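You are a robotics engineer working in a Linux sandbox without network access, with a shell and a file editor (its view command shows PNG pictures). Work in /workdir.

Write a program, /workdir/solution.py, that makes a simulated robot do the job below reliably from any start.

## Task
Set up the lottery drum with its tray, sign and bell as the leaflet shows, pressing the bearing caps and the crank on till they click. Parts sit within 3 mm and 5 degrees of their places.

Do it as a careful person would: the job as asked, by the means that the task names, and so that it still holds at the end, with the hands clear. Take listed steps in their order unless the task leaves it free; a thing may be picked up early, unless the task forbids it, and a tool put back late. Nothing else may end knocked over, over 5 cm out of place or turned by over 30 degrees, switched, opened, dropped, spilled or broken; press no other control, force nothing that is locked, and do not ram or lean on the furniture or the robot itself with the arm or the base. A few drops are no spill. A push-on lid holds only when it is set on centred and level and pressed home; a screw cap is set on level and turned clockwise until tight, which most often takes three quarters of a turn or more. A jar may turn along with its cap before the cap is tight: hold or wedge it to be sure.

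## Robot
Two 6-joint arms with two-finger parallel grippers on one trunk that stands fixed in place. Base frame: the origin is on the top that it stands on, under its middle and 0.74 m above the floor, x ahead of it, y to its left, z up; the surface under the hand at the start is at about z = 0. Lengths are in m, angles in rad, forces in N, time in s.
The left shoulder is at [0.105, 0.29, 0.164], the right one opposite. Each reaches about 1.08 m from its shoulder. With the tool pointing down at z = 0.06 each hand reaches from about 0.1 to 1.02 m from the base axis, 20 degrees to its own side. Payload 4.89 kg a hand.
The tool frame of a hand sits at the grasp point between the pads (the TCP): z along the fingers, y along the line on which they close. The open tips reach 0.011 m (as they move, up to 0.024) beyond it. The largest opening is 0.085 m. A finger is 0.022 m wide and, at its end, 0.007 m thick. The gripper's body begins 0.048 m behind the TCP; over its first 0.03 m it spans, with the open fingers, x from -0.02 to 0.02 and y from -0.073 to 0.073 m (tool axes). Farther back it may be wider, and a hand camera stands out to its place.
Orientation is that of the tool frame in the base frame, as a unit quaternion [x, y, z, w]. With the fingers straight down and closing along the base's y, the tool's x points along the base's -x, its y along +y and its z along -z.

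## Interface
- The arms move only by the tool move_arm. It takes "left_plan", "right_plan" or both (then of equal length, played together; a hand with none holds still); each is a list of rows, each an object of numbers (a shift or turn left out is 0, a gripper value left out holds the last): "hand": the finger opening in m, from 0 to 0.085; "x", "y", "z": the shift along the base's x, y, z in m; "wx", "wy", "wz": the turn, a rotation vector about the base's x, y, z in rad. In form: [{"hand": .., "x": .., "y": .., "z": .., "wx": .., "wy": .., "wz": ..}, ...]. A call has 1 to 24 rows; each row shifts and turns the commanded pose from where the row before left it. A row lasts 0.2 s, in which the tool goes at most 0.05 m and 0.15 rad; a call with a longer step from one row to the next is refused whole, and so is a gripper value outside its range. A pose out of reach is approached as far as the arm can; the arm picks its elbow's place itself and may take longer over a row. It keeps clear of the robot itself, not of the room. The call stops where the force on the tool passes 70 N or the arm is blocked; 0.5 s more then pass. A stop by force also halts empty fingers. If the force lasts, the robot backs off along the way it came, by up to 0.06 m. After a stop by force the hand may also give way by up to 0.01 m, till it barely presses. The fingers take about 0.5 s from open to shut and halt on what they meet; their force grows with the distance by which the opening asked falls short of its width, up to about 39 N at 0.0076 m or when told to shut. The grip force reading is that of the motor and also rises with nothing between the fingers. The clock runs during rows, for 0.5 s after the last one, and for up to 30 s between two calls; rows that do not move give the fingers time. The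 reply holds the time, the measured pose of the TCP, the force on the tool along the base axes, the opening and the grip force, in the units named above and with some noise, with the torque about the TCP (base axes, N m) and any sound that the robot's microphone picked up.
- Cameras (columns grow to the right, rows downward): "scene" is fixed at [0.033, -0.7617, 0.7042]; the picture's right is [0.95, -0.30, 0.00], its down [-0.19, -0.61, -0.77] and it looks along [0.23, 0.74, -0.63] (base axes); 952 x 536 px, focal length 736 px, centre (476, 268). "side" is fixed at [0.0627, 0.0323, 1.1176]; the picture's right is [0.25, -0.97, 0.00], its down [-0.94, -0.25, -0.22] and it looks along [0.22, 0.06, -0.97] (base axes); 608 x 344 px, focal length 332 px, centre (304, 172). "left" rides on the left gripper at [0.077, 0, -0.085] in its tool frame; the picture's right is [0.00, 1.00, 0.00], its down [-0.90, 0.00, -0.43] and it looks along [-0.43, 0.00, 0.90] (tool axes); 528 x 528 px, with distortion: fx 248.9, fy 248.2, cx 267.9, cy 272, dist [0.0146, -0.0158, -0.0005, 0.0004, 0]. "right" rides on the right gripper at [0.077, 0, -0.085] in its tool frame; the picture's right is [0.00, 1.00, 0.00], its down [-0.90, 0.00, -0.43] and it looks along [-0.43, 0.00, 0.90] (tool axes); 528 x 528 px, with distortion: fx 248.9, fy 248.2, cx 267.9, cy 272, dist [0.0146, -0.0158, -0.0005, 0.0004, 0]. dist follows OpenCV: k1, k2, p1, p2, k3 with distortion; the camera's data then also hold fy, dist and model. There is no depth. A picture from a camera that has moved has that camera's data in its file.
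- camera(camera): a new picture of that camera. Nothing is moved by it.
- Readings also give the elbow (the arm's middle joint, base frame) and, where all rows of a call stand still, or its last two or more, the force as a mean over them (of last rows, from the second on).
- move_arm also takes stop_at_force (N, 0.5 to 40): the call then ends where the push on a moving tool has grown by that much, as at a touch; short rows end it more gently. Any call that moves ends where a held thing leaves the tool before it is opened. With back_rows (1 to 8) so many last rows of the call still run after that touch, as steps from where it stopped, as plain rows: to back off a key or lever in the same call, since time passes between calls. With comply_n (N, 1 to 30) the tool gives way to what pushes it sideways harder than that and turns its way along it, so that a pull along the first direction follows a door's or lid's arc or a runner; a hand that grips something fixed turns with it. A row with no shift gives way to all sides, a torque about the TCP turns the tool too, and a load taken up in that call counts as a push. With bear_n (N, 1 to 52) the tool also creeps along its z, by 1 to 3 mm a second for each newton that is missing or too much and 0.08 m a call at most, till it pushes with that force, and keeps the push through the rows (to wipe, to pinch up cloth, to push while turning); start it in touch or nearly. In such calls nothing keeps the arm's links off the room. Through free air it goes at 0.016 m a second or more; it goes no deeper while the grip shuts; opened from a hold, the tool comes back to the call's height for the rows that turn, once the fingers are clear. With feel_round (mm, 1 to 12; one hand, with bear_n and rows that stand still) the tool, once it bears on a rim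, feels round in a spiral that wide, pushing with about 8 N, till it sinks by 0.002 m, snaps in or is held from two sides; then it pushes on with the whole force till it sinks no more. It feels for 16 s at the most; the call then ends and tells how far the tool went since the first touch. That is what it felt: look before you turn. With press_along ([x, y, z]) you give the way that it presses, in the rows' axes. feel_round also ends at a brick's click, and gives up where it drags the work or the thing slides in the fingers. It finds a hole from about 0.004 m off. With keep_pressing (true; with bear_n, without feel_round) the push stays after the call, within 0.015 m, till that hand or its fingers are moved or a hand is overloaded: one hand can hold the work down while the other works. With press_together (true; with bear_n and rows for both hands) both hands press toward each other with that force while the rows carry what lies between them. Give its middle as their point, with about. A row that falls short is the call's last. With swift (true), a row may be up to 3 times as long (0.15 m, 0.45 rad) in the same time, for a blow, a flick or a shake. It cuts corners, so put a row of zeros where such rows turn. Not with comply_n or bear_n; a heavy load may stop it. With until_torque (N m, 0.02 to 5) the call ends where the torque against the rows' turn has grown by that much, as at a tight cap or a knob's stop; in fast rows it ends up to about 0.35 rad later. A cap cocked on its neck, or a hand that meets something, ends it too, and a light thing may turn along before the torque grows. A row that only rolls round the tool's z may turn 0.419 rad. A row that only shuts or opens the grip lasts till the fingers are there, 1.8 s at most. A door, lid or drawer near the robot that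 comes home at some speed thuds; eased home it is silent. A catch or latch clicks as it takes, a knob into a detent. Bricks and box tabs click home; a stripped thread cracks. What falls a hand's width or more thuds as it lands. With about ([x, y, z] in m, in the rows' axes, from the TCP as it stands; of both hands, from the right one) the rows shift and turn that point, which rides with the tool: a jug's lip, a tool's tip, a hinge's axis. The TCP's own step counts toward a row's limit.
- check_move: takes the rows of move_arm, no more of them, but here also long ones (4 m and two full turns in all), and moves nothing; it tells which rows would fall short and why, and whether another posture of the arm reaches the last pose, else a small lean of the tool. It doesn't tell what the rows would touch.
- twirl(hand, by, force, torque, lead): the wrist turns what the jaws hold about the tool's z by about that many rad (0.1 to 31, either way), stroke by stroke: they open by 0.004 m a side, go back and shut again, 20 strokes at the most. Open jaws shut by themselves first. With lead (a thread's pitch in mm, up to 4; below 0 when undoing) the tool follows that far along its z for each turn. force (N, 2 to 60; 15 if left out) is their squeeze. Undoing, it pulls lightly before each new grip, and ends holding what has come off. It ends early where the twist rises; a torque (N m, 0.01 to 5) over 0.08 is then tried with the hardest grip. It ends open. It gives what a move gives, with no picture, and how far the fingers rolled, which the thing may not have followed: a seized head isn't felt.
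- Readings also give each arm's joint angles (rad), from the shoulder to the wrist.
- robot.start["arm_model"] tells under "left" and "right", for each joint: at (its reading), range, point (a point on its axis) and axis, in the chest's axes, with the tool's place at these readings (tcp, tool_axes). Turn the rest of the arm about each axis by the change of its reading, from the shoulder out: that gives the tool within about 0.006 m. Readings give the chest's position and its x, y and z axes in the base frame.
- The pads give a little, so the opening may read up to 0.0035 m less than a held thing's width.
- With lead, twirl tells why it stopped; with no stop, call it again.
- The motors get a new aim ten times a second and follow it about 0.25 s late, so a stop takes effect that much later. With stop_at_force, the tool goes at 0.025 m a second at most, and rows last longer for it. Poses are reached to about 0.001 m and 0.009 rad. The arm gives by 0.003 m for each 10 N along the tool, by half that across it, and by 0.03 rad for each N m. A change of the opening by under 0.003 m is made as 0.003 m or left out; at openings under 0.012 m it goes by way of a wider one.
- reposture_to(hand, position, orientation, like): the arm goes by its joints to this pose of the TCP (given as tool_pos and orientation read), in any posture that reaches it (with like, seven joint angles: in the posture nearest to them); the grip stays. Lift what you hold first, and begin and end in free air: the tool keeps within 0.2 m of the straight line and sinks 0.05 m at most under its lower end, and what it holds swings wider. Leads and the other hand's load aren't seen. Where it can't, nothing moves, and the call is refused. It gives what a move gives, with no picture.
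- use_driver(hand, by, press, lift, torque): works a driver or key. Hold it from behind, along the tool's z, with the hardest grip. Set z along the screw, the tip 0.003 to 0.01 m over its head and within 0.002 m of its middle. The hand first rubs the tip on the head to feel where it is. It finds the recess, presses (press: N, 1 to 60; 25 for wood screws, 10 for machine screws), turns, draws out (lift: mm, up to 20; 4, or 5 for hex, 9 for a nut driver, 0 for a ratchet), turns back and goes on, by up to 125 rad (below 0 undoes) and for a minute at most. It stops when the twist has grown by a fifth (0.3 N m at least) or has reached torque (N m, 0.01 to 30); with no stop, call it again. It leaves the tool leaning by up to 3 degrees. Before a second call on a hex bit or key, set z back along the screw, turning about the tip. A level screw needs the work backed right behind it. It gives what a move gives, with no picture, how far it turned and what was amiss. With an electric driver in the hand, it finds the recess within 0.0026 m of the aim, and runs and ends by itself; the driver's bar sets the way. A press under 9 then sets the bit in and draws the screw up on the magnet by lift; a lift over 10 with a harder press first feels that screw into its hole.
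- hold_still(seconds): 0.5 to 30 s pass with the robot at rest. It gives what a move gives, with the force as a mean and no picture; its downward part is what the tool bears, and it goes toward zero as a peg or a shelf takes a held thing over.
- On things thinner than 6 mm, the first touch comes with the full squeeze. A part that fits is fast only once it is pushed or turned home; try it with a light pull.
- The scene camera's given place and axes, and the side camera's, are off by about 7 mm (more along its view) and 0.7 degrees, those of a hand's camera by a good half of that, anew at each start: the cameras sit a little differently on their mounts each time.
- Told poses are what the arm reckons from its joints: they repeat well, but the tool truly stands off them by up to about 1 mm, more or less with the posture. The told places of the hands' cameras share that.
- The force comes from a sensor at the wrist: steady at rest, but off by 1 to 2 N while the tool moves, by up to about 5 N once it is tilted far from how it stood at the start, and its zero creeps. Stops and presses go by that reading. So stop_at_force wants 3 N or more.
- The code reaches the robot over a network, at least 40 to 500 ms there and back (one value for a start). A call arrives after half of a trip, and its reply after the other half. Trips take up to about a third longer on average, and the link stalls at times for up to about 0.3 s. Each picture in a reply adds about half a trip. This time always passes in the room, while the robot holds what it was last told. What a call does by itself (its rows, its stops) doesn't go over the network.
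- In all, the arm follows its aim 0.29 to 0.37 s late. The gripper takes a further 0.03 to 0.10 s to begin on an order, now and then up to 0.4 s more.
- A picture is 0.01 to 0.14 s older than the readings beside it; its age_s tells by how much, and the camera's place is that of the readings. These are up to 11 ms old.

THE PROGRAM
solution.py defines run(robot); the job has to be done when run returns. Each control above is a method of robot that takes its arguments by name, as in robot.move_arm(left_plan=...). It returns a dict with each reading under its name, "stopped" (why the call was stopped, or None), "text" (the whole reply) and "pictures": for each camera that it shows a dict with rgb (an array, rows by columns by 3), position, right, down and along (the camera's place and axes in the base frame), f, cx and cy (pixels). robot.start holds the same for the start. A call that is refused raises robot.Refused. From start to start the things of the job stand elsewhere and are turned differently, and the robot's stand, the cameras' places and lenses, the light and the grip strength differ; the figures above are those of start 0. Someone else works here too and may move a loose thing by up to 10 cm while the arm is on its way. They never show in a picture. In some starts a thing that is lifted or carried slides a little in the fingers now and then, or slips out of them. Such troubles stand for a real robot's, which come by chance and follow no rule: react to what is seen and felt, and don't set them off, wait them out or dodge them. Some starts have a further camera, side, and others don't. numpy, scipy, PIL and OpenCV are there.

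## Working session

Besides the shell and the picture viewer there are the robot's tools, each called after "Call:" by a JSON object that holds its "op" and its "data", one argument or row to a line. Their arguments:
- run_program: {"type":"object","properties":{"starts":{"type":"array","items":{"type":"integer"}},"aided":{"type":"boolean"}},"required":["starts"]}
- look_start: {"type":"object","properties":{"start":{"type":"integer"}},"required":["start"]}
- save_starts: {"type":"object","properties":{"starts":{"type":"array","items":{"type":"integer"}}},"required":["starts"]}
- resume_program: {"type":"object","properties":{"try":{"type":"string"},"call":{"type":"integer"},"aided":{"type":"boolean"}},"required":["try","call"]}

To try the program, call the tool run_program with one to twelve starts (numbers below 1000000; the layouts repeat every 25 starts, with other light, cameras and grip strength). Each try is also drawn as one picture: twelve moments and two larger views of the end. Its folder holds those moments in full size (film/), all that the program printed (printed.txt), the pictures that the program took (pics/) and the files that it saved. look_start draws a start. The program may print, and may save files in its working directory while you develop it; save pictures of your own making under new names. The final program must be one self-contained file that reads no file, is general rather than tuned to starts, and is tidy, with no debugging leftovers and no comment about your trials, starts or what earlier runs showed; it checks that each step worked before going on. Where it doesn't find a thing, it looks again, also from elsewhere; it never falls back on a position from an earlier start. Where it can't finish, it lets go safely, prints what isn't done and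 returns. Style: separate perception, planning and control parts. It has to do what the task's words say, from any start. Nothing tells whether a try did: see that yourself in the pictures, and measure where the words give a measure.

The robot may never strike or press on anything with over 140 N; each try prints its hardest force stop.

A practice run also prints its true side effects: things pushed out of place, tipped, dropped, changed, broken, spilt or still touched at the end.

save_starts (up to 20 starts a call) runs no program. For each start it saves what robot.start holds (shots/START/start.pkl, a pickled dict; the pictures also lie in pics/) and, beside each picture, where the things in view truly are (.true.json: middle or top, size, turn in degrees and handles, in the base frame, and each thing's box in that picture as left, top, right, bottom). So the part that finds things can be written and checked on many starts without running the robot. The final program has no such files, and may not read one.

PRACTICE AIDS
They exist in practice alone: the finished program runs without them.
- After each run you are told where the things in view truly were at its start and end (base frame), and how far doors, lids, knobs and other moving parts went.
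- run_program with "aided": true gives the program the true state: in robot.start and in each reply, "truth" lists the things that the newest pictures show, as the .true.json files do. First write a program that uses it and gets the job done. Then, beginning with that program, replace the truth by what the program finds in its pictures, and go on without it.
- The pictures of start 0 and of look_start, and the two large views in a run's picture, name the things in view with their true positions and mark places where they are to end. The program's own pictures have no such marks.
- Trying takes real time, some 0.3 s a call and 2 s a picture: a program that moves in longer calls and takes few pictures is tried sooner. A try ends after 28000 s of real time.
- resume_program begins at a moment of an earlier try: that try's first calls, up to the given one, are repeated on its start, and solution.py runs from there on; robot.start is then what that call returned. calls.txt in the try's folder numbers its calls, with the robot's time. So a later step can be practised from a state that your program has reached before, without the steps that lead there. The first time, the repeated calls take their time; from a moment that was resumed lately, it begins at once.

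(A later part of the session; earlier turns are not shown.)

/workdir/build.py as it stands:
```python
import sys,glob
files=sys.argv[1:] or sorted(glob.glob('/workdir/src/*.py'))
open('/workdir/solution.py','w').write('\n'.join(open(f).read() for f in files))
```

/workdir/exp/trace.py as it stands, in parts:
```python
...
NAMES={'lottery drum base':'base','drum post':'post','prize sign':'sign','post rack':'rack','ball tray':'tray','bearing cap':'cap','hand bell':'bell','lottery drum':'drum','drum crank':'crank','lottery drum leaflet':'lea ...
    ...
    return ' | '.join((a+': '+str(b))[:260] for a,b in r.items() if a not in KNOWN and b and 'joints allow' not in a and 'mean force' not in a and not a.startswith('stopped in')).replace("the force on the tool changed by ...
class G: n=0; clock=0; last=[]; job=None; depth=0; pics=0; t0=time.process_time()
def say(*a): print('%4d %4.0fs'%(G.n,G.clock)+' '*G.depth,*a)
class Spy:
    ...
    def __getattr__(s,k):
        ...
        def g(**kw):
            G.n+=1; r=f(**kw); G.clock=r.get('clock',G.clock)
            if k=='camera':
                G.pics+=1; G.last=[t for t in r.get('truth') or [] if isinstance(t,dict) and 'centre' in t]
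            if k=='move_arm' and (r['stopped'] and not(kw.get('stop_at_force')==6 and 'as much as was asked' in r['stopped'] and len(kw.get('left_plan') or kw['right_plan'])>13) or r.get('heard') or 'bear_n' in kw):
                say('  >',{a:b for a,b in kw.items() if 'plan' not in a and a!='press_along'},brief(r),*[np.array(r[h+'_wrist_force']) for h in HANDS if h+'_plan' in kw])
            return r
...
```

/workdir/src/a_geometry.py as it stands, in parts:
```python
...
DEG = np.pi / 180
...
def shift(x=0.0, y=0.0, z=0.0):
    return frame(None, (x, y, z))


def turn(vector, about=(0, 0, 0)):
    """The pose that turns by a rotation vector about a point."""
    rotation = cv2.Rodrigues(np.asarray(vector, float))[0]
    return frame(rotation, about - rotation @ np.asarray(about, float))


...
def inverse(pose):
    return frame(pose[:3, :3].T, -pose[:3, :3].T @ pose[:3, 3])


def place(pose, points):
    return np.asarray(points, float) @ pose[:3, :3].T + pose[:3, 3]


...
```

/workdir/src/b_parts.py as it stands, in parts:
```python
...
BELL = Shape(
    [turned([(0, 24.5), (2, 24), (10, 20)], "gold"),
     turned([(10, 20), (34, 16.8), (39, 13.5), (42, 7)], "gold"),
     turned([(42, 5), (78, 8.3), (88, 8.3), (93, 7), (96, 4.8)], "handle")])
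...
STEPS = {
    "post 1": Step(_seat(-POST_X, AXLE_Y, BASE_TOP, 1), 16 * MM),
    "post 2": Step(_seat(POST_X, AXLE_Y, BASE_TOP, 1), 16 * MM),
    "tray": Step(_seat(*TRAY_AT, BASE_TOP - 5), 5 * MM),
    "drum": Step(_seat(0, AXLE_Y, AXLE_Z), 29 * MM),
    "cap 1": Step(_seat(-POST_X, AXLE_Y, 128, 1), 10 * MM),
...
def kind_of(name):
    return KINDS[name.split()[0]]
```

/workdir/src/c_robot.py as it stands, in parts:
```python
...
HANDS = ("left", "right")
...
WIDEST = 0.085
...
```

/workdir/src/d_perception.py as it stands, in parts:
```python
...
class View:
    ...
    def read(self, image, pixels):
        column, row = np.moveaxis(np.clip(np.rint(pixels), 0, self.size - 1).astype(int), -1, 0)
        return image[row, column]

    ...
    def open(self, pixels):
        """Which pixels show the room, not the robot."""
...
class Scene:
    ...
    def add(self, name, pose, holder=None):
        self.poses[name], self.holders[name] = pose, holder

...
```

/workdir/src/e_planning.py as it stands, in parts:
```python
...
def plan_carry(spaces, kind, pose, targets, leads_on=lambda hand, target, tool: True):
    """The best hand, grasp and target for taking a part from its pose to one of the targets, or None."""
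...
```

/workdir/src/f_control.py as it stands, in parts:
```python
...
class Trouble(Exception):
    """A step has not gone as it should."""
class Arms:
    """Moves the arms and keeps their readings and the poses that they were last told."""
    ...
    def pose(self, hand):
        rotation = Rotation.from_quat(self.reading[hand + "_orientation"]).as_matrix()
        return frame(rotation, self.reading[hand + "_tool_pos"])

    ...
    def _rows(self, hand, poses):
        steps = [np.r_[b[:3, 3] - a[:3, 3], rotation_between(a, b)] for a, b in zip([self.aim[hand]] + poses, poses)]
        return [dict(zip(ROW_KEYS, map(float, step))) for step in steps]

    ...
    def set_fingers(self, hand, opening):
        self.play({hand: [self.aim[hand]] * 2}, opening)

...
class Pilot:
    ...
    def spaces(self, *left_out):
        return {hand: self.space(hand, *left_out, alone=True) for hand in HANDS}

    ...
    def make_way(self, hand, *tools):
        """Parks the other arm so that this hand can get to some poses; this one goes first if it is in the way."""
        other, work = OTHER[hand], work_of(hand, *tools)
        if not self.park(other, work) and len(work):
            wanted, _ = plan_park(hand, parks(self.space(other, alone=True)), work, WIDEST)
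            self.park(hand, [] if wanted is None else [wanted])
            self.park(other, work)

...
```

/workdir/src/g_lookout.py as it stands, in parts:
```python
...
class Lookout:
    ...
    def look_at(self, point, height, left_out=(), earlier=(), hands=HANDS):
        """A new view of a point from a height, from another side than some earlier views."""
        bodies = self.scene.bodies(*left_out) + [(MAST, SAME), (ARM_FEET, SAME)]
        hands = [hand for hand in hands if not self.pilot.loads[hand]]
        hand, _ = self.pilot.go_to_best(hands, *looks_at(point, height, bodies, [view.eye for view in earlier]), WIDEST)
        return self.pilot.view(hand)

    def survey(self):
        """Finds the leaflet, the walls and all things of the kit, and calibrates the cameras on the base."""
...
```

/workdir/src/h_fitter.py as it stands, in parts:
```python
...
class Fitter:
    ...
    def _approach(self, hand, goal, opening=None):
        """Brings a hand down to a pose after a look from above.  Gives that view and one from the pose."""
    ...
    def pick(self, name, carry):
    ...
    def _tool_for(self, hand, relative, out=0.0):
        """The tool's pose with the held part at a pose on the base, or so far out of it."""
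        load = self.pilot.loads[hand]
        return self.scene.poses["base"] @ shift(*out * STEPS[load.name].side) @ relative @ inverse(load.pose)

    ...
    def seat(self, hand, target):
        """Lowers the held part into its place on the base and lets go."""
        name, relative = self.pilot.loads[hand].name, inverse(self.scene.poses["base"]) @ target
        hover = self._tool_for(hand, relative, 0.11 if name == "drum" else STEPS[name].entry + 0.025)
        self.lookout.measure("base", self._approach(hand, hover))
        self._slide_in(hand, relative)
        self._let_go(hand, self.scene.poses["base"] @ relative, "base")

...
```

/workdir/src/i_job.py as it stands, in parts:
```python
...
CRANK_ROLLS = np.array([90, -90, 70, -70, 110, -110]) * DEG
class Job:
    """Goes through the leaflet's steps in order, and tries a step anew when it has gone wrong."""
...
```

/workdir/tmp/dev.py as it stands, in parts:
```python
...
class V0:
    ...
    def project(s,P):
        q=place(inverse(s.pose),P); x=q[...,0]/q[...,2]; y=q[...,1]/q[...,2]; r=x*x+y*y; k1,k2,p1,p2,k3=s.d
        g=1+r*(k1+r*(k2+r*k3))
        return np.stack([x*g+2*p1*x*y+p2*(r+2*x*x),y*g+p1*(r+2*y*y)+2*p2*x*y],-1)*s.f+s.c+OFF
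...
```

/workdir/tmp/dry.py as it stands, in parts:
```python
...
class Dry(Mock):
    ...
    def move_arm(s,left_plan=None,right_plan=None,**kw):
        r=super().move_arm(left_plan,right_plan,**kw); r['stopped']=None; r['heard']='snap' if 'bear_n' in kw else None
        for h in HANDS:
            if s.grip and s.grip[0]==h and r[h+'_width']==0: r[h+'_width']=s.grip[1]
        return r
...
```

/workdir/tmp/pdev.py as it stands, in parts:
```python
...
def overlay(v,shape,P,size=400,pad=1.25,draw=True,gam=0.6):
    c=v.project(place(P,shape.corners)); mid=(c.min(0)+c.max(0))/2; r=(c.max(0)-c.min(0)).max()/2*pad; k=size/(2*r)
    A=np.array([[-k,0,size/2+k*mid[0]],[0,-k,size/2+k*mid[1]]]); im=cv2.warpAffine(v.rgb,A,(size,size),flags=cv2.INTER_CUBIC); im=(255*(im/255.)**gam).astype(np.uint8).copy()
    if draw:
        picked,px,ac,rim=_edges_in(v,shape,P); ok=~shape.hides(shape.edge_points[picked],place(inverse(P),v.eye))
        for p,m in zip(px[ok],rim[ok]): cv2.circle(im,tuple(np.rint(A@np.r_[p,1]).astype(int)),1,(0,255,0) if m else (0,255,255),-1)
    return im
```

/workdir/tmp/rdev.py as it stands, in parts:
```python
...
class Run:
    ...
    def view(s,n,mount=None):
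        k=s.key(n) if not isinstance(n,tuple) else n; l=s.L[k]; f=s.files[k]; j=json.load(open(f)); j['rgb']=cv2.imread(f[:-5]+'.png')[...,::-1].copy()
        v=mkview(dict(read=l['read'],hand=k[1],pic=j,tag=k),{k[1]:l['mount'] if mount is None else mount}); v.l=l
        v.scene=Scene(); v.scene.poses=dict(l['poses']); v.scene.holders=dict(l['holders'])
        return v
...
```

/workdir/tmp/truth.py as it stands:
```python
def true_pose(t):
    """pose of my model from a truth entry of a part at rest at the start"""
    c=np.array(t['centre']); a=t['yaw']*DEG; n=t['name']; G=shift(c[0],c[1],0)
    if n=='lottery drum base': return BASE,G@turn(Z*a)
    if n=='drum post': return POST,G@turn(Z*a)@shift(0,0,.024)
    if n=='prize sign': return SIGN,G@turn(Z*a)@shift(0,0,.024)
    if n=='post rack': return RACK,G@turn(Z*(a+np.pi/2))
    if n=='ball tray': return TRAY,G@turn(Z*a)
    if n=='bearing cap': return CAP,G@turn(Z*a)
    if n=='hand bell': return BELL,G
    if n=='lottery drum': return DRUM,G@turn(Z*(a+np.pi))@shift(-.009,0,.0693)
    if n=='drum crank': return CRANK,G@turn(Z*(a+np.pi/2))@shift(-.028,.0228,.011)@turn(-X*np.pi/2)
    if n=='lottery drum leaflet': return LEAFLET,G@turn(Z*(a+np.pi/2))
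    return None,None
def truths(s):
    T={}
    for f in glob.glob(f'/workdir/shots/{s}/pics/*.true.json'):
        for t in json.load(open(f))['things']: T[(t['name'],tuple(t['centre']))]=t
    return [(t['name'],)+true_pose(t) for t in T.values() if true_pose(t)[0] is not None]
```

```bash
cd /workdir && sed -n 1,90p runs/020_start53/printed.txt | cut -c1-260
```

```text
   9    9s   looked at [ 0.33 -0.2   0.02] from [ 0.26 -0.2   0.44]
  15   21s   looked at [0.27 0.3  0.02] from [0.2  0.3  0.44]
  15   21s find base
  15   21s    search base 7 0.77[ 0.24 -0.04 -0.  ] 176deg 0.24[ 0.26 -0.03 -0.  ] 85deg 0.23[ 0.24 -0.04 -0.  ] -2deg 0.20[ 0.26 -0.06 -0.  ] -93deg
  26   40s   mount right [ 0.5 -1.8 -2.5 -0.1 -0.4 -0.2]
  39   64s   mount left [ 2.1 -0.4 -2.3 -0.2 -0.  -0. ]
  39   64s find rack
  39   64s    search rack 13 0.77[ 0.26  0.2  -0.  ] 24deg 0.77[ 0.26  0.2  -0.  ] 24deg 0.29[ 0.27  0.2  -0.  ] 180deg 0.22[ 0.33 -0.28  0.  ] 24deg
  39   64s find drum
  39   64s    search drum 13 0.76[ 0.36 -0.25  0.07] -84deg 0.76[ 0.36 -0.25  0.07] -84deg 0.37[ 0.36 -0.25  0.07] -70deg 0.22[ 0.35 -0.25  0.07] 121deg
  39   64s find bell
  39   64s    search bell 13 0.75[ 0.19 -0.36  0.  ] -164deg 0.75[ 0.19 -0.36  0.  ] -119deg
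  39   64s find tray
  39   64s    search tray 13 0.86[ 0.23  0.41 -0.  ] 75deg 0.48[ 0.24  0.41 -0.  ] 58deg 0.40[ 0.24  0.41 -0.  ] 98deg 0.39[ 0.23  0.41 -0.  ] 11deg
  39   64s find crank
  39   64s    search crank 13 0.74[ 0.21 -0.21  0.01] -88deg 0.31[ 0.19 -0.19  0.01] -57deg 0.20[0.1  0.15 0.01] -57deg 0.16[0.11 0.16 0.01] -91deg
  39   64s find cap 1
  39   64s    search cap 1 13 0.81[0.14 0.24 0.  ] 124deg 0.81[0.14 0.24 0.  ] 124deg 0.79[0.1  0.14 0.  ] 29deg 0.79[0.1  0.14 0.  ] 29deg
  39   64s find cap 2
  39   64s    search cap 2 13 0.79[0.1  0.14 0.  ] 29deg 0.79[0.1  0.14 0.  ] 29deg 0.70[0.1  0.14 0.  ] 39deg 0.47[0.1  0.14 0.  ] 174deg
  39   64s == checkpoint before post 1 cpu 36 pics 11
  42  102s pick post 1 right w12/23 slant 0 cost 0.69
  47  109s    measured post 1 [-0.2 -0.7 -0.  -0.  -0.   0.1] [0.88 1.  ]
  53  118s    between fingers 0.61
  55  122s seat right [ 0.28 -0.08  0.02] 86deg
  57  124s     > {} stopped: stopped in row 5 (right hand): the held thing left the tool; the commanded pose is now the measured one [-0.1 -0.5  0. ]
  57  124s   ! go_over: the hand lost its hold
  57  124s  ! seat: the hand lost its hold
post 1: the hand lost its hold.
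The post 1 slipped out of the right hand.
  58  126s find post 1
  61  128s    looked at [0.28 0.15 0.02] from [0.22 0.11 0.37]
  61  128s    search post 1 1 0.38[ 0.33 -0.07  0.03] 164deg 0.17[ 0.21 -0.13  0.03] 146deg 0.16[ 0.24 -0.01  0.03] -13deg 0.15[ 0.3  -0.09  0.03] 137deg
  61  128s  _closer post 1 [ 0.33 -0.07  0.03] 164deg
  65  135s     looked at [ 0.34 -0.03  0.03] from [ 0.33 -0.03  0.26]
  69  141s     looked at [ 0.34 -0.03  0.03] from [ 0.2  -0.1   0.22]
  69  141s     search post 1 2 0.25[ 0.33 -0.11  0.03] 164deg 0.13[ 0.34 -0.02  0.03] -0deg 0.10[ 0.29 -0.01  0.03] 45deg 0.10[ 0.3  -0.05  0.03] 74deg
  69  141s    closer 0.25 [ 0.33 -0.11  0.03] 164deg
  72  146s    looked at [0.28 0.15 0.02] from [0.21 0.15 0.37]
  72  146s    search post 1 4 0.20[ 0.32 -0.08  0.03] 164deg 0.18[0.35 0.35 0.01] 151deg 0.16[ 0.32 -0.12  0.03] 165deg 0.14[ 0.22 -0.13  0.03] 155deg
  75  157s    looked at [0.26 0.05 0.02] from [ 0.3  -0.02  0.37]
  75  157s    search post 1 5 0.27[ 0.32 -0.14  0.03] 164deg 0.23[ 0.33 -0.05  0.03] 7deg 0.12[ 0.31 -0.09  0.03] 139deg 0.10[0.22 0.06 0.03] 18deg
  81  171s    looked at [0.27 0.3  0.02] from [0.35 0.3  0.37]
  81  171s    search post 1 6 0.12[0.38 0.45 0.01] 147deg 0.12[0.36 0.39 0.01] 148deg 0.11[0.41 0.52 0.01] -8deg
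  87  187s    looked at [0.07 0.14 0.02] from [0.14 0.17 0.37]
  87  187s    search post 1 7 0.19[0.24 0.05 0.03] -12deg 0.18[ 0.15 -0.05  0.03] -16deg 0.14[ 0.14 -0.05  0.03] 35deg 0.14[0.21 0.   0.03] 124deg
  92  199s    looked at [0.41 0.37 0.02] from [0.51 0.2  0.33]
  92  199s    search post 1 8
  94  204s     ! go_over: there is no free way for the right hand
  97  210s    looked at [0.1  0.42 0.02] from [0.39 0.25 0.3 ]
  97  210s    search post 1 9
 100  216s    looked at [ 0.33 -0.2   0.02] from [ 0.27 -0.23  0.37]
 100  216s    search post 1 10 0.28[ 0.32 -0.15  0.03] 164deg 0.25[ 0.33 -0.05  0.03] 7deg 0.13[ 0.13 -0.12  0.03] 103deg 0.13[0.23 0.02 0.03] 27deg
 103  222s    looked at [ 0.11 -0.18  0.02] from [ 0.04 -0.22  0.37]
 103  222s    search post 1 11 0.28[ 0.32 -0.15  0.03] 164deg 0.25[ 0.33 -0.05  0.03] 7deg 0.13[ 0.21 -0.01  0.03] 136deg 0.11[ 0.3  -0.09  0.03] 137deg
 106  229s    looked at [ 0.5  -0.26  0.02] from [ 0.5  -0.25  0.37]
 106  229s    search post 1 12 0.49[ 0.41 -0.45  0.01] 8deg 0.49[ 0.42 -0.55  0.01] 178deg 0.42[ 0.33 -0.56  0.01] 176deg 0.38[ 0.25 -0.5   0.01] 107deg
 106  229s  _closer post 1 [ 0.41 -0.45  0.01] 8deg
 110  244s     looked at [ 0.42 -0.5   0.01] from [ 0.35 -0.46  0.26]
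 117  262s     looked at [ 0.42 -0.5   0.01] from [ 0.5  -0.39  0.25]
 117  262s     search post 1 2 0.43[ 0.42 -0.59  0.01] 178deg 0.42[ 0.35 -0.64  0.01] -178deg 0.40[ 0.34 -0.56  0.01] -172deg 0.38[ 0.34 -0.56  0.01] -179deg
 117  262s    closer 0.43 [ 0.42 -0.59  0.01] 178deg
 117  262s  _closer post 1 [ 0.33 -0.56  0.01] 176deg
 123  278s     looked at [ 0.33 -0.51  0.01] from [ 0.41 -0.4   0.25]
 129  292s     looked at [ 0.33 -0.51  0.01] from [ 0.33 -0.51  0.26]
 129  292s     search post 1 2 0.45[ 0.24 -0.55  0.01] 5deg 0.43[ 0.25 -0.65  0.01] -177deg 0.42[ 0.41 -0.45  0.01] 11deg 0.42[ 0.34 -0.57  0.01] 12deg
 129  292s    closer 0.45 [ 0.24 -0.55  0.01] 5deg
 129  292s  _closer post 1 [ 0.25 -0.5   0.01] 107deg
 133  303s     looked at [ 0.29 -0.49  0.01] from [ 0.29 -0.49  0.26]
 137  312s     looked at [ 0.29 -0.49  0.01] from [ 0.42 -0.43  0.25]
 137  312s     search post 1 2 0.49[ 0.25 -0.55  0.01] 1deg 0.44[ 0.24 -0.65  0.01] 175deg 0.40[ 0.24 -0.47  0.01] 1deg 0.40[ 0.34 -0.56  0.01] 4deg
 137  312s    closer 0.49 [ 0.25 -0.55  0.01] 1deg
 137  312s  ! find: the post 1 is not to be found
post 1: the post 1 is not to be found.
 137  312s find post 1
 142  325s    looked at [0.28 0.15 0.02] from [0.35 0.11 0.37]
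 142  325s    search post 1 1 0.36[0.34 0.05 0.03] 7deg 0.30[0.17 0.08 0.03] -16deg 0.20[0.28 0.04 0.03] 94deg 0.19[0.33 0.05 0.03] 28deg
 142  325s  _closer post 1 [0.34 0.05 0.03] 7deg
 146  332s     looked at [0.35 0.   0.03] from [ 0.35 -0.01  0.26]
 150  338s     looked at [0.35 0.   0.03] from [ 0.35 -0.15  0.22]
 150  338s     search post 1 2 0.17[ 0.18 -0.01  0.03] 123deg 0.15[ 0.19 -0.14  0.03] 121deg 0.14[0.17 0.01 0.03] 87deg 0.13[ 0.2  -0.12  0.03] 83deg
 150  338s    closer 0.20 [0.34 0.04 0.03] 7deg
 155  350s    looked at [0.28 0.15 0.02] from [0.29 0.14 0.37]
 155  350s    search post 1 4 0.13[ 0.32 -0.03  0.03] -172deg 0.10[ 0.28 -0.02  0.03] 87deg 0.07[0.27 0.02 0.03] 47deg 0.05[ 0.28 -0.02  0.03] 105deg
 159  360s    looked at [0.26 0.05 0.02] from [ 0.27 -0.03  0.37]
 159  360s    search post 1 5 0.16[ 0.2  -0.03  0.03] 138deg 0.15[ 0.24 -0.12  0.03] 74deg 0.12[ 0.27 -0.12  0.03] 63deg 0.09[ 0.18 -0.01  0.03] 107deg
 162  369s    looked at [0.27 0.3  0.02] from [0.34 0.34 0.37]
 162  369s    search post 1 6
 167  381s    looked at [0.07 0.14 0.02] from [0.14 0.17 0.37]
 167  381s    search post 1 7 0.18[0.14 0.   0.03] 121deg 0.18[0.14 0.01 0.03] 89deg 0.14[0.2  0.04 0.03] 3deg 0.11[ 0.17 -0.03  0.03] 164deg
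```

```bash
cd /workdir && sed -n 770,830p runs/020_start52/printed.txt | cut -c1-220; cat tmp/pdev.py | head -70
```

```text
1439 2936s    peck [ 0.  -1.6] -> 11.5 [-0.6 -0.4] F [1.4 0.4 0.1]
1444 2943s    peck [ 0.  -0.8] -> 11.9 [-0.4 -0.6] F [ 0.5  0.7 -0.1]
1449 2953s    peck [ 0. -0.] -> 0.6 [-0.5  0.4] F [1.6 0.  0.4]
1454 2961s    peck [0.  0.8] -> 12.5 [-0.3  0.3] F [-0.2 -1.2  0.7]
1459 2969s    peck [0.  1.6] -> 14.3 [-0.4  2.1] F [ 0.7 -0.3  2.4]
1464 2976s    peck [0.  2.4] -> 14.3 [-0.3  2.2] F [ 0.8 -0.1  1.3]
1474 2992s     peck [ 0. -0.] -> 0.4 [-0.4  0.2] F [-0.1 -0.7  2.5]
1477 2996s   shows sign 0.96 1.0
1477 2996s   truth sign [-89.   40.2  58. ] yaw -0.1 tilt 0 [0.008, 0.108]
1477 2996s == checkpoint before bell cpu 503 pics 216
1479 3000s pick bell right w16/36 slant 0 cost 0.49
1484 3009s    measured bell [ 1.  -1.   0.  -0.   0.   1.9] [0.67 1.  ]
1490 3017s    between fingers 0.64
1494 3023s seat right [0.24 0.16 0.02] -1deg
1496 3026s     > {} stopped: stopped in row 9 (right hand): the held thing left the tool; the commanded pose is now the measured one | heard: thud [-0.1 -0.4  0.3]
1496 3026s   ! go_over: the hand lost its hold
1496 3026s  ! seat: the hand lost its hold
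bell: the hand lost its hold.
The bell slipped out of the right hand.
1497 3027s find bell
1500 3029s    looked at [ 0.17 -0.1   0.02] from [ 0.13 -0.04  0.36]
1500 3029s    search bell 1 0.36[0.38 0.04 0.05] 3deg 0.36[0.37 0.04 0.05] 16deg 0.26[ 0.03 -0.15 -0.  ] -179deg 0.26[ 0.03 -0.15 -0.  ] 83deg
1500 3029s  _closer bell [0.38 0.04 0.05] 3deg
1504 3036s     looked at [ 0.39 -0.    0.04] from [0.39 0.   0.25]
1508 3042s     looked at [ 0.39 -0.    0.04] from [0.51 0.01 0.25]
1508 3042s     search bell 2 0.18[0.35 0.02 0.02] 1deg 0.15[0.36 0.02 0.02] 66deg 0.10[0.26 0.04 0.05] 77deg
1508 3042s    closer 0.34 [0.36 0.04 0.05] -179deg
1511 3048s    looked at [ 0.17 -0.1   0.02] from [ 0.17 -0.03  0.36]
1511 3048s    search bell 4 0.24[ 0.03 -0.15  0.  ] 2deg 0.23[ 0.03 -0.15  0.  ] 78deg 0.23[ 0.03 -0.15  0.  ] 33deg 0.19[ 0.03 -0.12  0.03] 44deg
1515 3058s    looked at [ 0.18 -0.2   0.02] from [ 0.12 -0.24  0.36]
1515 3058s    search bell 5 0.24[ 0.03 -0.14 -0.  ] 4deg 0.23[ 0.03 -0.14 -0.  ] 79deg 0.20[ 0.03 -0.15 -0.  ] 24deg 0.19[ 0.02 -0.14  0.03] 77deg
1517 3063s     ! go_over: there is no free way for the right hand
1520 3068s    looked at [0.32 0.04 0.02] from [ 0.49 -0.24  0.3 ]
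1520 3068s    search bell 6 0.16[0.35 0.02 0.02] 44deg 0.15[0.34 0.03 0.05] 79deg 0.14[0.33 0.04 0.05] 17deg
1523 3073s    looked at [0.13 0.12 0.02] from [0.19 0.08 0.36]
1523 3073s    search bell 7
1526 3080s    looked at [ 0.41 -0.2   0.02] from [ 0.33 -0.2   0.36]
1526 3080s    search bell 8 0.27[0.35 0.03 0.02] 1deg
1531 3090s    looked at [0.32 0.29 0.02] from [0.24 0.29 0.36]
1531 3090s    search bell 9
1534 3096s    looked at [ 0.58 -0.25  0.02] from [ 0.58 -0.17  0.36]
1534 3096s    search bell 10
1541 3111s    looked at [0.14 0.4  0.02] from [0.14 0.08 0.29]
1541 3111s    search bell 11
1546 3121s    looked at [0.45 0.37 0.02] from [0.45 0.37 0.36]
1546 3121s    search bell 12
1546 3121s  ! find: the bell is not to be found
bell: the bell is not to be found.
1546 3121s find bell
1551 3131s    looked at [ 0.17 -0.1   0.02] from [ 0.17 -0.1   0.36]
1551 3131s    search bell 1 0.24[ 0.03 -0.14 -0.  ] 24deg 0.24[ 0.03 -0.14 -0.  ] 54deg 0.23[ 0.03 -0.14 -0.  ] -6deg 0.23[ 0.04 -0.12  0.03] 18deg
1554 3134s    looked at [ 0.17 -0.1   0.02] from [ 0.34 -0.2   0.33]
1554 3134s    search bell 2 0.31[ 0.04 -0.14  0.  ] 18deg 0.31[ 0.04 -0.14  0.  ] 48deg 0.30[ 0.04 -0.14  0.  ] 80deg 0.28[-0.08 -0.11  0.03] 79deg
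1557 3139s    looked at [ 0.18 -0.2   0.02] from [ 0.18 -0.32  0.33]
1557 3139s    search bell 3 0.28[ 0.04 -0.14  0.  ] 173deg 0.28[ 0.04 -0.14  0.  ] -128deg 0.27[ 0.03 -0.14  0.  ] 27deg 0.19[ 0.04 -0.12  0.03] 23deg
1560 3147s    looked at [0.32 0.04 0.02] from [ 0.14 -0.06  0.39]
1560 3147s    search bell 4 0.30[ 0.55 -0.04  0.  ] 24deg 0.29[ 0.55 -0.03  0.  ] 62deg 0.28[ 0.55 -0.03  0.  ] 53deg 0.27[0.53 0.16 0.  ] 34deg
1565 3155s    looked at [0.13 0.12 0.02] from [0.19 0.16 0.36]
1565 3155s    search bell 5 0.14[0.18 0.17 0.05] 63deg
1568 3161s    looked at [ 0.41 -0.2   0.02] from [ 0.41 -0.2   0.36]
1568 3161s    search bell 6 0.48[0.35 0.03 0.02] 45deg 0.46[0.35 0.03 0.02] 10deg 0.35[ 0.56 -0.03 -0.  ] 22deg 0.35[ 0.56 -0.03 -0.  ] 54deg
exec(open('/workdir/tmp/dev.py').read())
for f in 'b_parts c_robot d_perception'.split(): exec(compile(open(f'/workdir/src/{f}.py').read(),f,'exec'))
exec(open('/workdir/tmp/truth.py').read())
NAMES={'lottery drum base':'base','drum post':'post','prize sign':'sign','post rack':'rack','ball tray':'tray','bearing cap':'cap','hand bell':'bell','lottery drum':'drum','drum crank':'crank','lottery drum leaflet':'leaflet'}
def mkview(l,mounts):
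    r=l['read']; h=l['hand']; bodies=[(MAST,SAME)]; C=[]
    for k in HANDS:
        P=frame(Rotation.from_quat(r[k+'_orientation']).as_matrix(),r[k+'_tool_pos']); bodies.append((gripper(min(max(r[k+'_width'],0),WIDEST)),P))
        C.append(forward(k,np.delete(r[k+'_joint angles'],2))[1][0])
        if k==h: tool=P
    v=View(l["pic"],tool,mounts[h],bodies,(np.vstack(C),np.tile(BALL_RADII,2))); v.tag=l['tag']; v.hand=h; v.rgb=l['pic']['rgb']; v.tool=tool
    return v
def data(s):
    D=pickle.load(open(f'/workdir/runs/006_start{s}/data.pkl','rb')); mounts={h:np.eye(4) for h in HANDS}
    import os
    f=f'/workdir/tmp/mounts{s}.pkl'
    if os.path.exists(f) and USECAL: mounts=pickle.load(open(f,'rb'))
    return [mkview(l,mounts) for l in D['log']],[(NAMES[t['name']],)+true_pose(t) for t in D['truth']],mounts
USECAL=True
def overlay(v,shape,P,size=400,pad=1.25,draw=True,gam=0.6):
    c=v.project(place(P,shape.corners)); mid=(c.min(0)+c.max(0))/2; r=(c.max(0)-c.min(0)).max()/2*pad; k=size/(2*r)
    A=np.array([[-k,0,size/2+k*mid[0]],[0,-k,size/2+k*mid[1]]]); im=cv2.warpAffine(v.rgb,A,(size,size),flags=cv2.INTER_CUBIC); im=(255*(im/255.)**gam).astype(np.uint8).copy()
    if draw:
        picked,px,ac,rim=_edges_in(v,shape,P); ok=~shape.hides(shape.edge_points[picked],place(inverse(P),v.eye))
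        for p,m in zip(px[ok],rim[ok]): cv2.circle(im,tuple(np.rint(A@np.r_[p,1]).astype(int)),1,(0,255,0) if m else (0,255,255),-1)
    return im
```

```bash
cd /workdir && cat > tmp/t60.py <<'E'
exec(open('/workdir/tmp/rdev.py').read())
R=Run(20,52)
ks=[k for k in R.L if k[0]>=1500]
for k in ks:
    t=[t for t in R.L[k]['truth'] if t['name']=='hand bell']
    if t: T=t[0]; break
print(T)
c=np.array(T['centre'])
ims=[]
for k in ks:
    v=R.view(k)
    p=v.project(c)
    if v.open(p[None])[0]:
        d=np.linalg.norm(v.eye-c); ims.append((d,k,v))
ims.sort(key=first)
print([(round(d,2),k) for d,k,_ in ims])
out=[overlay(v,BELL,shift(*c)@shift(z=-0.048),pad=1.6,draw=False) for d,k,v in ims[:8]]
cv2.imwrite('tmp/o.png',np.vstack([np.hstack(out[:4]),np.hstack(out[4:8])])[...,::-1])
E
python tmp/t60.py
```

```text
{'name': 'hand bell', 'centre': [0.007, -0.129, 0.015], 'size': [0.049, 0.049, 0.096], 'yaw': 51.0, 'tilt': 101, 'foot_top_z': [-0.025, 0.056]}
[(np.float64(0.38), (1515, 'right')), (np.float64(0.38), (1500, 'right')), (np.float64(0.38), (1832, 'right')), (np.float64(0.38), (1716, 'right')), (np.float64(0.38), (1775, 'right')), (np.float64(0.39), (1602, 'right')), (np.float64(0.39), (1658, 'right')), (np.float64(0.39), (1551, 'right')), (np.float64(0.39), (1798, 'right')), (np.float64(0.4), (1740, 'right')), (np.float64(0.4), (1511, 'right')), (np.float64(0.42), (1731, 'right')), (np.float64(0.42), (1790, 'right')), (np.float64(0.44), (1864, 'right')), (np.float64(0.45), (1523, 'right')), (np.float64(0.46), (1661, 'right')), (np.float64(0.46), (1554, 'right')), (np.float64(0.46), (1605, 'right')), (np.float64(0.54), (1568, 'right')), (np.float64(0.54), (1619, 'right')), (np.float64(0.56), (1848, 'right')), (np.float64(0.56), (1577, 'right')), (np.float64(0.56), (1628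, 'right')), (np.float64(0.57), (1520, 'right')), (np.float64(0.59), (1690, 'left')), (np.float64(0.62), (1765, 'right')), (np.float64(0.62), (1813, 'right'))]
```

View /workdir/tmp/o.png

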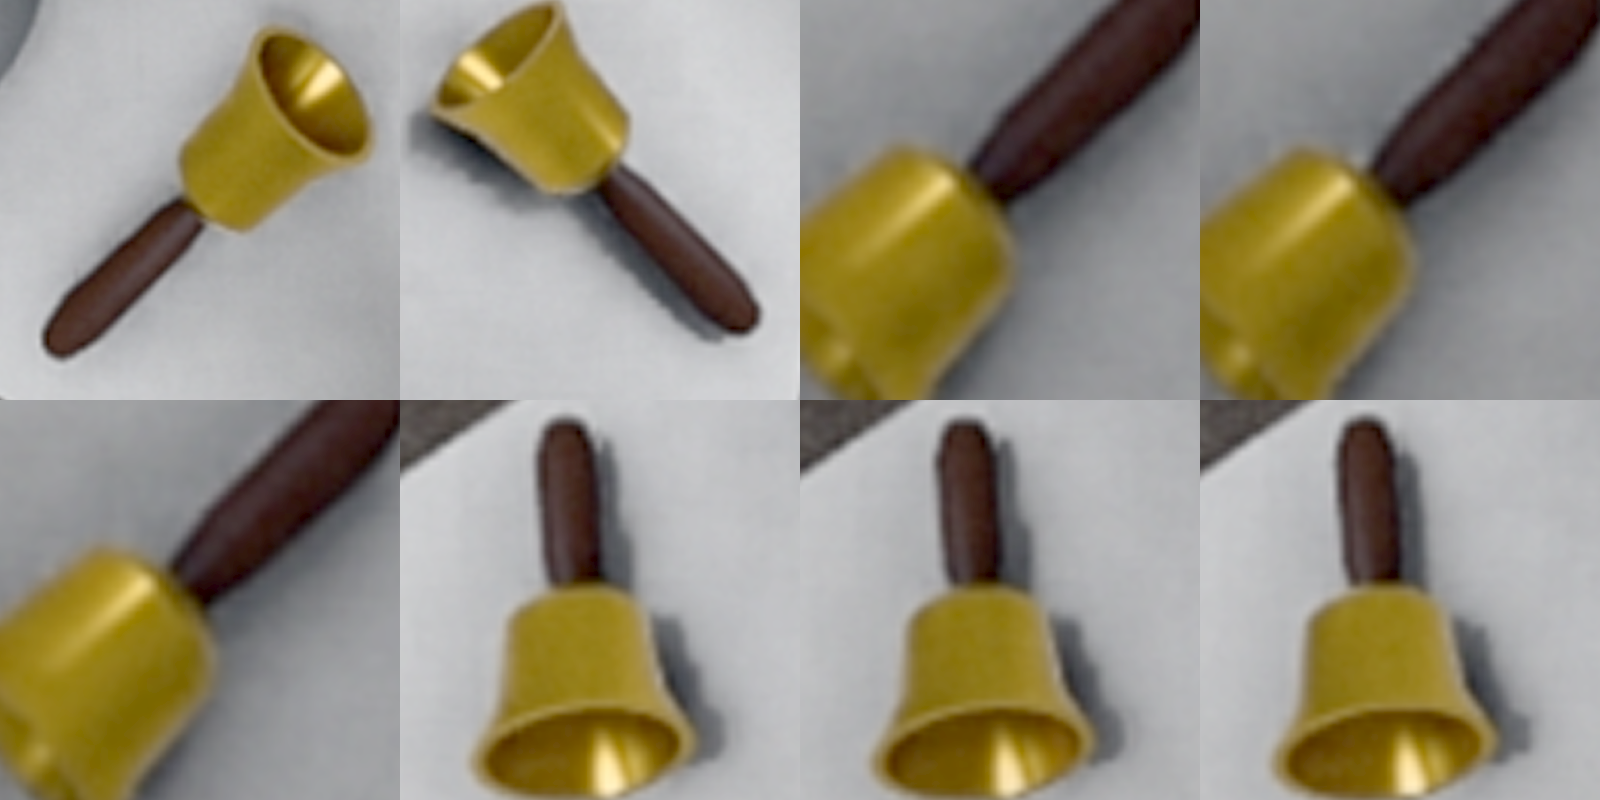

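```bash
cd /workdir && cat tmp/t52.py; echo -----; cat tmp/par.sh; ls tmp/*.py | tr '\n' ' '; echo; cat tmp/dry.py 2>/dev/null
```

```text
exec(open('/workdir/tmp/dry.py').read())
np.set_printoptions(precision=2,suppress=True,linewidth=200)
ATTEMPTS=2
_pr=plan_route
def plan_route(space,a,b,w,load=None,lowest=0):
    r=_pr(space,a,b,w,load,lowest)
    if r is None:
        print('NO ROUTE',space.hand,LOGS[-1:],'pans',np.array(space.pans),'w',round(w,3),'load',load and load.name,[f.name for f in traceback.extract_stack()[-6:-1]])
        for q in(a,b):
            p,h,room=_rise(space,q,w,load,lowest); print('   ',q,forward(space.hand,q)[0][0][:3,3],why(space,q,w,load),'rise to %.2f'%h[-1],why(space,p[-1],w,load))
        print('    other',JOB.arms.joints(OTHER[space.hand]),JOB.arms.pose(OTHER[space.hand])[:3,3])
        G[0]+=1
        if G[0]>8: raise SystemExit
    return r
_cd=Pilot.come_down
def cd(s,hand,goal):
    try: _cd(s,hand,goal)
    except Trouble:
        q=reach_all(hand,between(s.arms.aim[hand],goal)); print('NO WAY DOWN',hand,s.arms.aim[hand][:3,3],goal[:3,3],q is not None and why(s.space(hand),q,s.arms.opening(hand),s.loads[hand])); raise
Pilot.come_down=cd
_f=Job.lay_ready
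def fe(s,name,targets,lo):
    try: return _f(s,name,targets,lo)
    except Trouble as e:
        if 'no hand can take' in str(e):
            print('PICK',name,s.scene.poses[name][:3,3]); explain(s,name,s.scene.poses[name],3); print('SEAT',targets[0][:3,3]); explain(s,name,targets[0],3); raise SystemExit
        raise
Job.lay_ready=fe
G=[0]
for n in map(int,sys.argv[1:]):
    G[0]=0; print('==',n)
    try: dry(n)
    except SystemExit: pass
-----
#!/bin/bash
# usage: par.sh script n...
s=$1; shift
printf '%s\n' "$@" | OMP_NUM_THREADS=1 xargs -P 2 -I{} sh -c "timeout 280 python $s {} > /workdir/tmp/par_{}.txt 2>&1 || echo {} TIMEOUT >> /workdir/tmp/par_{}.txt"
for n in "$@"; do cat /workdir/tmp/par_$n.txt; rm /workdir/tmp/par_$n.txt; done
tmp/cal.py tmp/cal2.py tmp/col.py tmp/collect.py tmp/dev.py tmp/dev2.py tmp/dry.py tmp/explib.py tmp/explib2.py tmp/grid.py tmp/keepout.py tmp/m1.py tmp/m2.py tmp/m3.py tmp/mock.py tmp/mont.py tmp/pdev.py tmp/rdev.py tmp/scan.py tmp/t1.py tmp/t10.py tmp/t11.py tmp/t12.py tmp/t13.py tmp/t14.py tmp/t15.py tmp/t16.py tmp/t17.py tmp/t2.py tmp/t20.py tmp/t21.py tmp/t22.py tmp/t23.py tmp/t24.py tmp/t3.py tmp/t30.py tmp/t31.py tmp/t32.py tmp/t3b.py tmp/t4.py tmp/t40.py tmp/t41.py tmp/t42.py tmp/t43.py tmp/t44.py tmp/t5.py tmp/t50.py tmp/t51.py tmp/t52.py tmp/t53.py tmp/t54.py tmp/t55.py tmp/t56.py tmp/t6.py tmp/t60.py tmp/t7.py tmp/t8.py tmp/t9.py tmp/truth.py tmp/truth0.py 
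# planning-only dry run: perception replaced by truth
import sys,traceback
exec(open('/workdir/tmp/rdev.py').read()); exec(open('/workdir/tmp/mock.py').read())
ATTEMPTS=2
class Dry(Mock):
    def __init__(s,n):
        super().__init__(n); s.job=None; s.grip=None
    def check_move(s,**k): return {}
    def move_arm(s,left_plan=None,right_plan=None,**kw):
        r=super().move_arm(left_plan,right_plan,**kw); r['stopped']=None; r['heard']='snap' if 'bear_n' in kw else None
        for h in HANDS:
            if s.grip and s.grip[0]==h and r[h+'_width']==0: r[h+'_width']=s.grip[1]
        return r
@functools.lru_cache(None)
def known(): return [make(n).true for n in range(12)]
def synth(seed):
    R=np.random.default_rng(seed); job=make(seed%12); L=job.true['leaflet']; K=known()
    balls=np.vstack([forward(h,job.arms.joints(h))[1][0] for h in HANDS]); rad=np.tile(BALL_RADII,2)
    while True:
        P={'leaflet':L}; B=[(LEAFLET,L),(MAST,SAME),(ARM_FEET,SAME)]
        for k in 'base drum rack crank bell tray'.split()+['cap 1','cap 2']:
            sh=FULL_RACK if k=='rack' else kind_of(k).shape
            for _ in range(30):
                src=K[R.integers(12)]; p=L@inverse(src['leaflet'])@src[k if k[:3]!='cap' else 'cap %d'%R.integers(1,3)]
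                a=R.uniform(-180,180) if k[:3] in('cap','tra') else R.uniform(-12,12)+(90*R.integers(4) if k=='base' and R.uniform()<0.4 else 0)
                p=shift(*R.uniform(-0.025,0.025,2))@turn(a*DEG*Z,place(p,sh.centre))@p; pts=place(p,sh.probes)
                if room_among(pts,B).min()>0.013 and min(room_among(place(q,o.probes),[(sh,p)]).min() for o,q in B)>0.013 and (np.linalg.norm(pts[:,None]-balls,axis=2)-rad).min()>0.01: break
            else: break
            P[k]=p; B.append((sh,p))
        else: break
    job.true=P; return job
def make(n,things=None):
    if n>=100: return synth(n)
    D=pickle.load(open(f'/workdir/runs/006_start{n+25}/data.pkl','rb')); T=[(NAMES[t['name']],)+true_pose(t) for t in D['truth']]
    m=Dry(n); job=Job(m); m.job=job; P={}
    for k,sh,p in T: P.setdefault(k,[]).append(p)
    P={k:v[0] for k,v in P.items() if k not in('cap','post','sign')}|{'cap 1':P['cap'][0],'cap 2':P['cap'][1],'_sign':P['sign'][0]}
    if (inverse(P['rack'])@P['_sign'])[1,3]<0: P['rack']=P['rack']@HALF_TURN
    job.true=P; job.n=n; return job
class V:
    def __init__(s,T): s.tool=T; s.eye=place(T,CAMERA[:3,3])
Pilot.view=lambda s,hand,picture=None: V(s.arms.pose(hand))
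search_leaflet=lambda views:(1,JOB.true['leaflet'])
walls_around=lambda leaflet,views:pickle.load(open("/workdir/tmp/walls.pkl","rb"))[JOB.n]
WALL=0.55
fit=lambda shape,pose,*a,**k:pose
slid_in_hand=lambda shape,g,views:g
between_pads=lambda *a:1
def _find(s,name,views=None,sure=0):
    if name in s.scene.poses:
        pt=place(s.scene.poses[name],kind_of(name).shape.centre); s.look_at(pt*(1,1,0)+0.02*Z,0.28,s.scene.group(name)); return s._enter(name,JOB.true.get('lost '+name,s.scene.poses[name]))
    s._enter(name,JOB.true[name])
Lookout.find=_find; Lookout.review=lambda s,v:None; Lookout.measure=lambda s,n,v:None; Lookout.shows=lambda s,n,v:1
def _roll(s,span): s.views_of('drum',2); return s.scene.roll_of('drum')
Lookout.drum_roll=_roll
def _pk(s,hand,rel,out): s._line_up(hand,rel,0); return 0
Fitter._peck=_pk
def _po(s,hand,rel,stand): s._line_up(hand,rel,0); return True
Fitter._push_on=_po
_feel=Arms.feel
def feel(s,hand,target,force,step=0.004):
    _feel(s,hand,target,force,step); f=sys._getframe(1).f_code.co_name
    if f=='set_down' and step<0.002: _feel(s,hand,shift(z=0.012)@target,force); return True
    if f=='press_cap': _feel(s,hand,shift(z=0.006)@target,force); return True
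    return False
Arms.feel=feel
_pick=Fitter.pick
def pick(s,name,carry):
    s.arms.robot.grip=(carry.hand,carry.grasp.width); LOGS.append('%s:%s/%.0f/%.0f°/%.1f'%(name,carry.hand[0],carry.grasp.width*1e3,slant(carry.target@carry.grasp.tool)/DEG,carry.cost)); _pick(s,name,carry)
Fitter.pick=pick
_lg=Fitter._let_go
def lg(s,*a): s.arms.robot.grip=None; _lg(s,*a)
Fitter._let_go=lg
_td=Fitter.turn_drum
def td(s,*a): _td(s,*a); LOGS.append('roll %.0f'%(s.scene.roll_of('drum')/DEG))
Fitter.turn_drum=td
def dry(n,hook=None):
    global JOB,LOGS
    JOB=make(n); LOGS=[]; t=time.time()
    if hook: hook(JOB)
    try: JOB.assemble()
    except Trouble as e: print('STOPPED',e)
    JOB.withdraw()
    print(n,'OK' if all(map(JOB.done,STEPS)) else 'FAILED','sim %.0f cpu %.0f'%(JOB.arms.reading['clock'],time.time()-t),*LOGS,flush=True)
if __name__=='__main__' and len(sys.argv)>1 and sys.argv[0].endswith('dry.py'):
    for n in map(int,sys.argv[1:]): dry(n)
def why(space,joints,opening,load=None):
    import copy
    names={id(k.shape):n for n,k in KINDS.items()}|{id(MAST):'mast',id(NEXT_PLACE):'next'}
    def part(**k):
        s=copy.copy(space); s.bodies=[]; s.planes=np.array([(0,0,1,9.)]); s.pans=(-9,9); s.shunned=[]; s.other_balls=space.other_balls[:1]; s.other_radii=space.other_radii[:1]
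        vars(s).update(k); return s.clearance(joints,opening,load).min()
    own=part(); out={'self':own}
    for i,p in enumerate(space.planes): out['plane%d'%i]=part(planes=p[None])
    for i,b in enumerate(space.bodies): out[names.get(id(b[0]),'gripper')+str(i)]=part(bodies=[b])
    out['pans']=part(pans=space.pans); out['otherarm']=part(other_balls=space.other_balls,other_radii=space.other_radii)
    return {k:round(v*1000) for k,v in out.items() if v<0.03 and (k=='self' or v<own)}
def upto(n,name,job=None):
    """Scene with the steps before name done."""
    global JOB,LOGS
    JOB=job or make(n); LOGS=[]; sc=JOB.scene; sc.add('leaflet',JOB.true['leaflet']); sc.walls=walls_around(None,None); JOB.pilot.least_pans.clear()
    for k in 'base rack drum bell tray crank'.split()+['cap 1','cap 2']: JOB.lookout._enter(k,JOB.true[k])
    for k in STEPS:
        if k==name: break
        sc.add(k,sc.seat(k),'drum' if k=='crank' else 'base')
    return JOB
def explain(job,name,pose,top=6):
    kind=kind_of(name); sp=job.pilot.spaces(name)
    for h in HANDS:
        R=[]
        for g in grasps_of(kind.grips):
            T=pose@g.tool; e=_effort(sp[h],T)
            if np.isfinite(e):
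                o=release_opening(g); R.append((grasp_room(sp[h],kind.shape,pose,g,o),g,T,o))
        R.sort(key=first,reverse=True); print(' ',h,len(R),'reachable,',sum(r[0]>WORK_MARGIN for r in R),'free; pans',np.round(sp[h].pans,2))
        for room,g,T,o in R[:top]:
            ps=[shift(z=u)@T for u in(0,.015,.04,.07,.1)]; q=reach_all(h,ps); q2=reach_all(h,[backed_off(T,b) for b in(0,.02,.04,.06)])
            print('     room %.0f w%.0f slant %.0f z'%(room*1e3,g.width*1e3,slant(T)/DEG),T[:3,2].round(1),'x',T[:3,0].round(1),None if q is None else why(sp[h],q,g.width),None if q2 is None else why(sp[h],q2,o),'other %.0f'%(1e3*plan_park(h,parks(sp[OTHER[h]]),work_of(h,T),o)[1]))
```

```bash
cd /workdir && cat tmp/truth.py && cat > exp/drops.py <<'E'
# test harness: lets a part go somewhere on its route, to exercise the recovery
DROP={}   # name -> how many drops are left
class DG: rng=None
_follow=Arms.follow
def follow(s,hand,poses,rooms,opening=None):
    load=G.job.pilot.loads[hand]
    if load and DROP.get(load.name) and len(poses)>12 and traceback.extract_stack()[-4].name=='_approach':
        DROP[load.name]-=1; u=DG.rng.uniform(0.03,1.0); k=max(2,int(u*len(poses)))
        play=s.play
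        def last(plans,opening=None,**o):
            rows=plans[hand]
            if len(rows)>20: play({hand:rows[:-20]}); rows=rows[-20:]
            R=s._rows(hand,rows); R[max(len(R)-2,0)]['hand']=float(min(load.grasp.width+0.005,WIDEST)); s.reading=s.robot.move_arm(**{hand+'_plan':R+[{}]*3}); s.aim[hand]=rows[-1]
        s.play=last
        try: _follow(s,hand,poses[:k],rooms[:k])
        finally: del s.play
        say('INJECTED DROP',load.name,'at %.2f'%u,place(s.pose(hand)@load.pose,load.shape.centre).round(3))
        s.set_fingers(hand,0.0)
        raise Trouble('the hand lost its hold')
    return _follow(s,hand,poses,rooms,opening)
Arms.follow=follow
E
cat > exp/dropdata.py <<'E'
def assemble(s):
    DG.rng=np.random.default_rng(int(abs(s.arms.reading['left_tool_pos'][0])*1e4)+int(s.arms.robot.start['pictures']['left']['rgb'].sum())%1000)
    s.lookout.survey(); sc=s.scene; out=[]
    for name in ['post 1','tray','cap 1','sign','bell','crank','drum','post 2','cap 2']:
        if G.clock>750: break
        try:
            if name not in sc.poses: continue
            before=sc.poses[name]; kind=kind_of(name)
            targets=[sc.seat(name)@t for t in kind.twins] if name!='crank' else [sc.seat(name)@turn(r*X) for r in CRANK_ROLLS]
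            carry=plan_carry(s.pilot.spaces(name),kind,before,targets)
            if carry is None: continue
            s.pick(name,carry); h=carry.hand; DROP[name]=1
            rel=inverse(sc.poses['base'])@carry.target
            s.pilot.make_way(h,carry.target@carry.grasp.tool)
            with contextlib.suppress(Trouble): s.fitter._approach(h,s.fitter._tool_for(h,rel,0.11 if name=='drum' else STEPS[name].entry+0.025))
            if DROP[name]: s.arms.set_fingers(h,WIDEST); s.arms.set_fingers(h,0)
            at=place(s.arms.pose(h)@s.pilot.loads[h].pose,kind.shape.centre); s.pilot.loads[h]=None
            views=[]; seen=[]
            for _ in range(2):
                views.append(s.lookout.look_at(at*(1,1,0)+0.02*Z,0.28,(),views)); seen+=G.last
            same=[place(p,kind.shape.centre) for k,p in sc.poses.items() if kind_of(k) is kind]
            seen=[t for t in seen if NAMES.get(t['name'])==name.split()[0] and all(np.linalg.norm(c[:2]-t['centre'][:2])>0.02 for c in same)]
            if not seen: say('LANDED',name,'out of view'); continue
            t=seen[-1]; say('LANDED',name,t['centre'],'yaw',t['yaw'],'tilt',t['tilt'],'moved %.3f'%np.linalg.norm(at[:2]-t['centre'][:2]),'from z %.2f'%at[2])
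            sc.add(name,shift(*t['centre'])@turn(t['yaw']*DEG*Z)@turn(t['tilt']*DEG*X)@shift(*-kind.shape.centre))
            close=[]
            for _ in range(3): close.append(s.lookout.look_at(np.array(t['centre'])+DG.rng.uniform(-.015,.015,3),0.19+0.1*(name=='drum'),[name],close))
            out.append(dict(name=name,at=at,before=before,truth=t,wide=[v.n for v in views],close=[v.n for v in close]))
            pickle.dump(dict(drops=out,walls=sc.walls),open('drops.pkl','wb'))
        except Trouble as e:
            say('skip',name,e)
            for h in HANDS:
                if s.pilot.loads[h]: s.arms.set_fingers(h,WIDEST); s.pilot.loads[h]=None
Job.assemble=assemble
E
python - <<'E'
import re
p='/workdir/exp/trace.py'; t=open(p).read()
t=t.replace("            G.n+=1; r=f(**kw)","            if G.clock>G.limit: raise RuntimeError('time limit')\n            G.n+=1; r=f(**kw)").replace("class G: n=0;","class G: limit=2400; n=0;")
open(p,'w').write(t)
E
python build.py src/*.py exp/trace.py exp/drops.py exp/dropdata.py && python -c "import solution"
```

```text
def true_pose(t):
    """pose of my model from a truth entry of a part at rest at the start"""
    c=np.array(t['centre']); a=t['yaw']*DEG; n=t['name']; G=shift(c[0],c[1],0)
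    if n=='lottery drum base': return BASE,G@turn(Z*a)
    if n=='drum post': return POST,G@turn(Z*a)@shift(0,0,.024)
    if n=='prize sign': return SIGN,G@turn(Z*a)@shift(0,0,.024)
    if n=='post rack': return RACK,G@turn(Z*(a+np.pi/2))
    if n=='ball tray': return TRAY,G@turn(Z*a)
    if n=='bearing cap': return CAP,G@turn(Z*a)
    if n=='hand bell': return BELL,G
    if n=='lottery drum': return DRUM,G@turn(Z*(a+np.pi))@shift(-.009,0,.0693)
    if n=='drum crank': return CRANK,G@turn(Z*(a+np.pi/2))@shift(-.028,.0228,.011)@turn(-X*np.pi/2)
    if n=='lottery drum leaflet': return LEAFLET,G@turn(Z*(a+np.pi/2))
    return None,None
def truths(s):
    T={}
    for f in glob.glob(f'/workdir/shots/{s}/pics/*.true.json'):
        for t in json.load(open(f))['things']: T[(t['name'],tuple(t['centre']))]=t
    return [(t['name'],)+true_pose(t) for t in T.values() if true_pose(t)[0] is not None]
```

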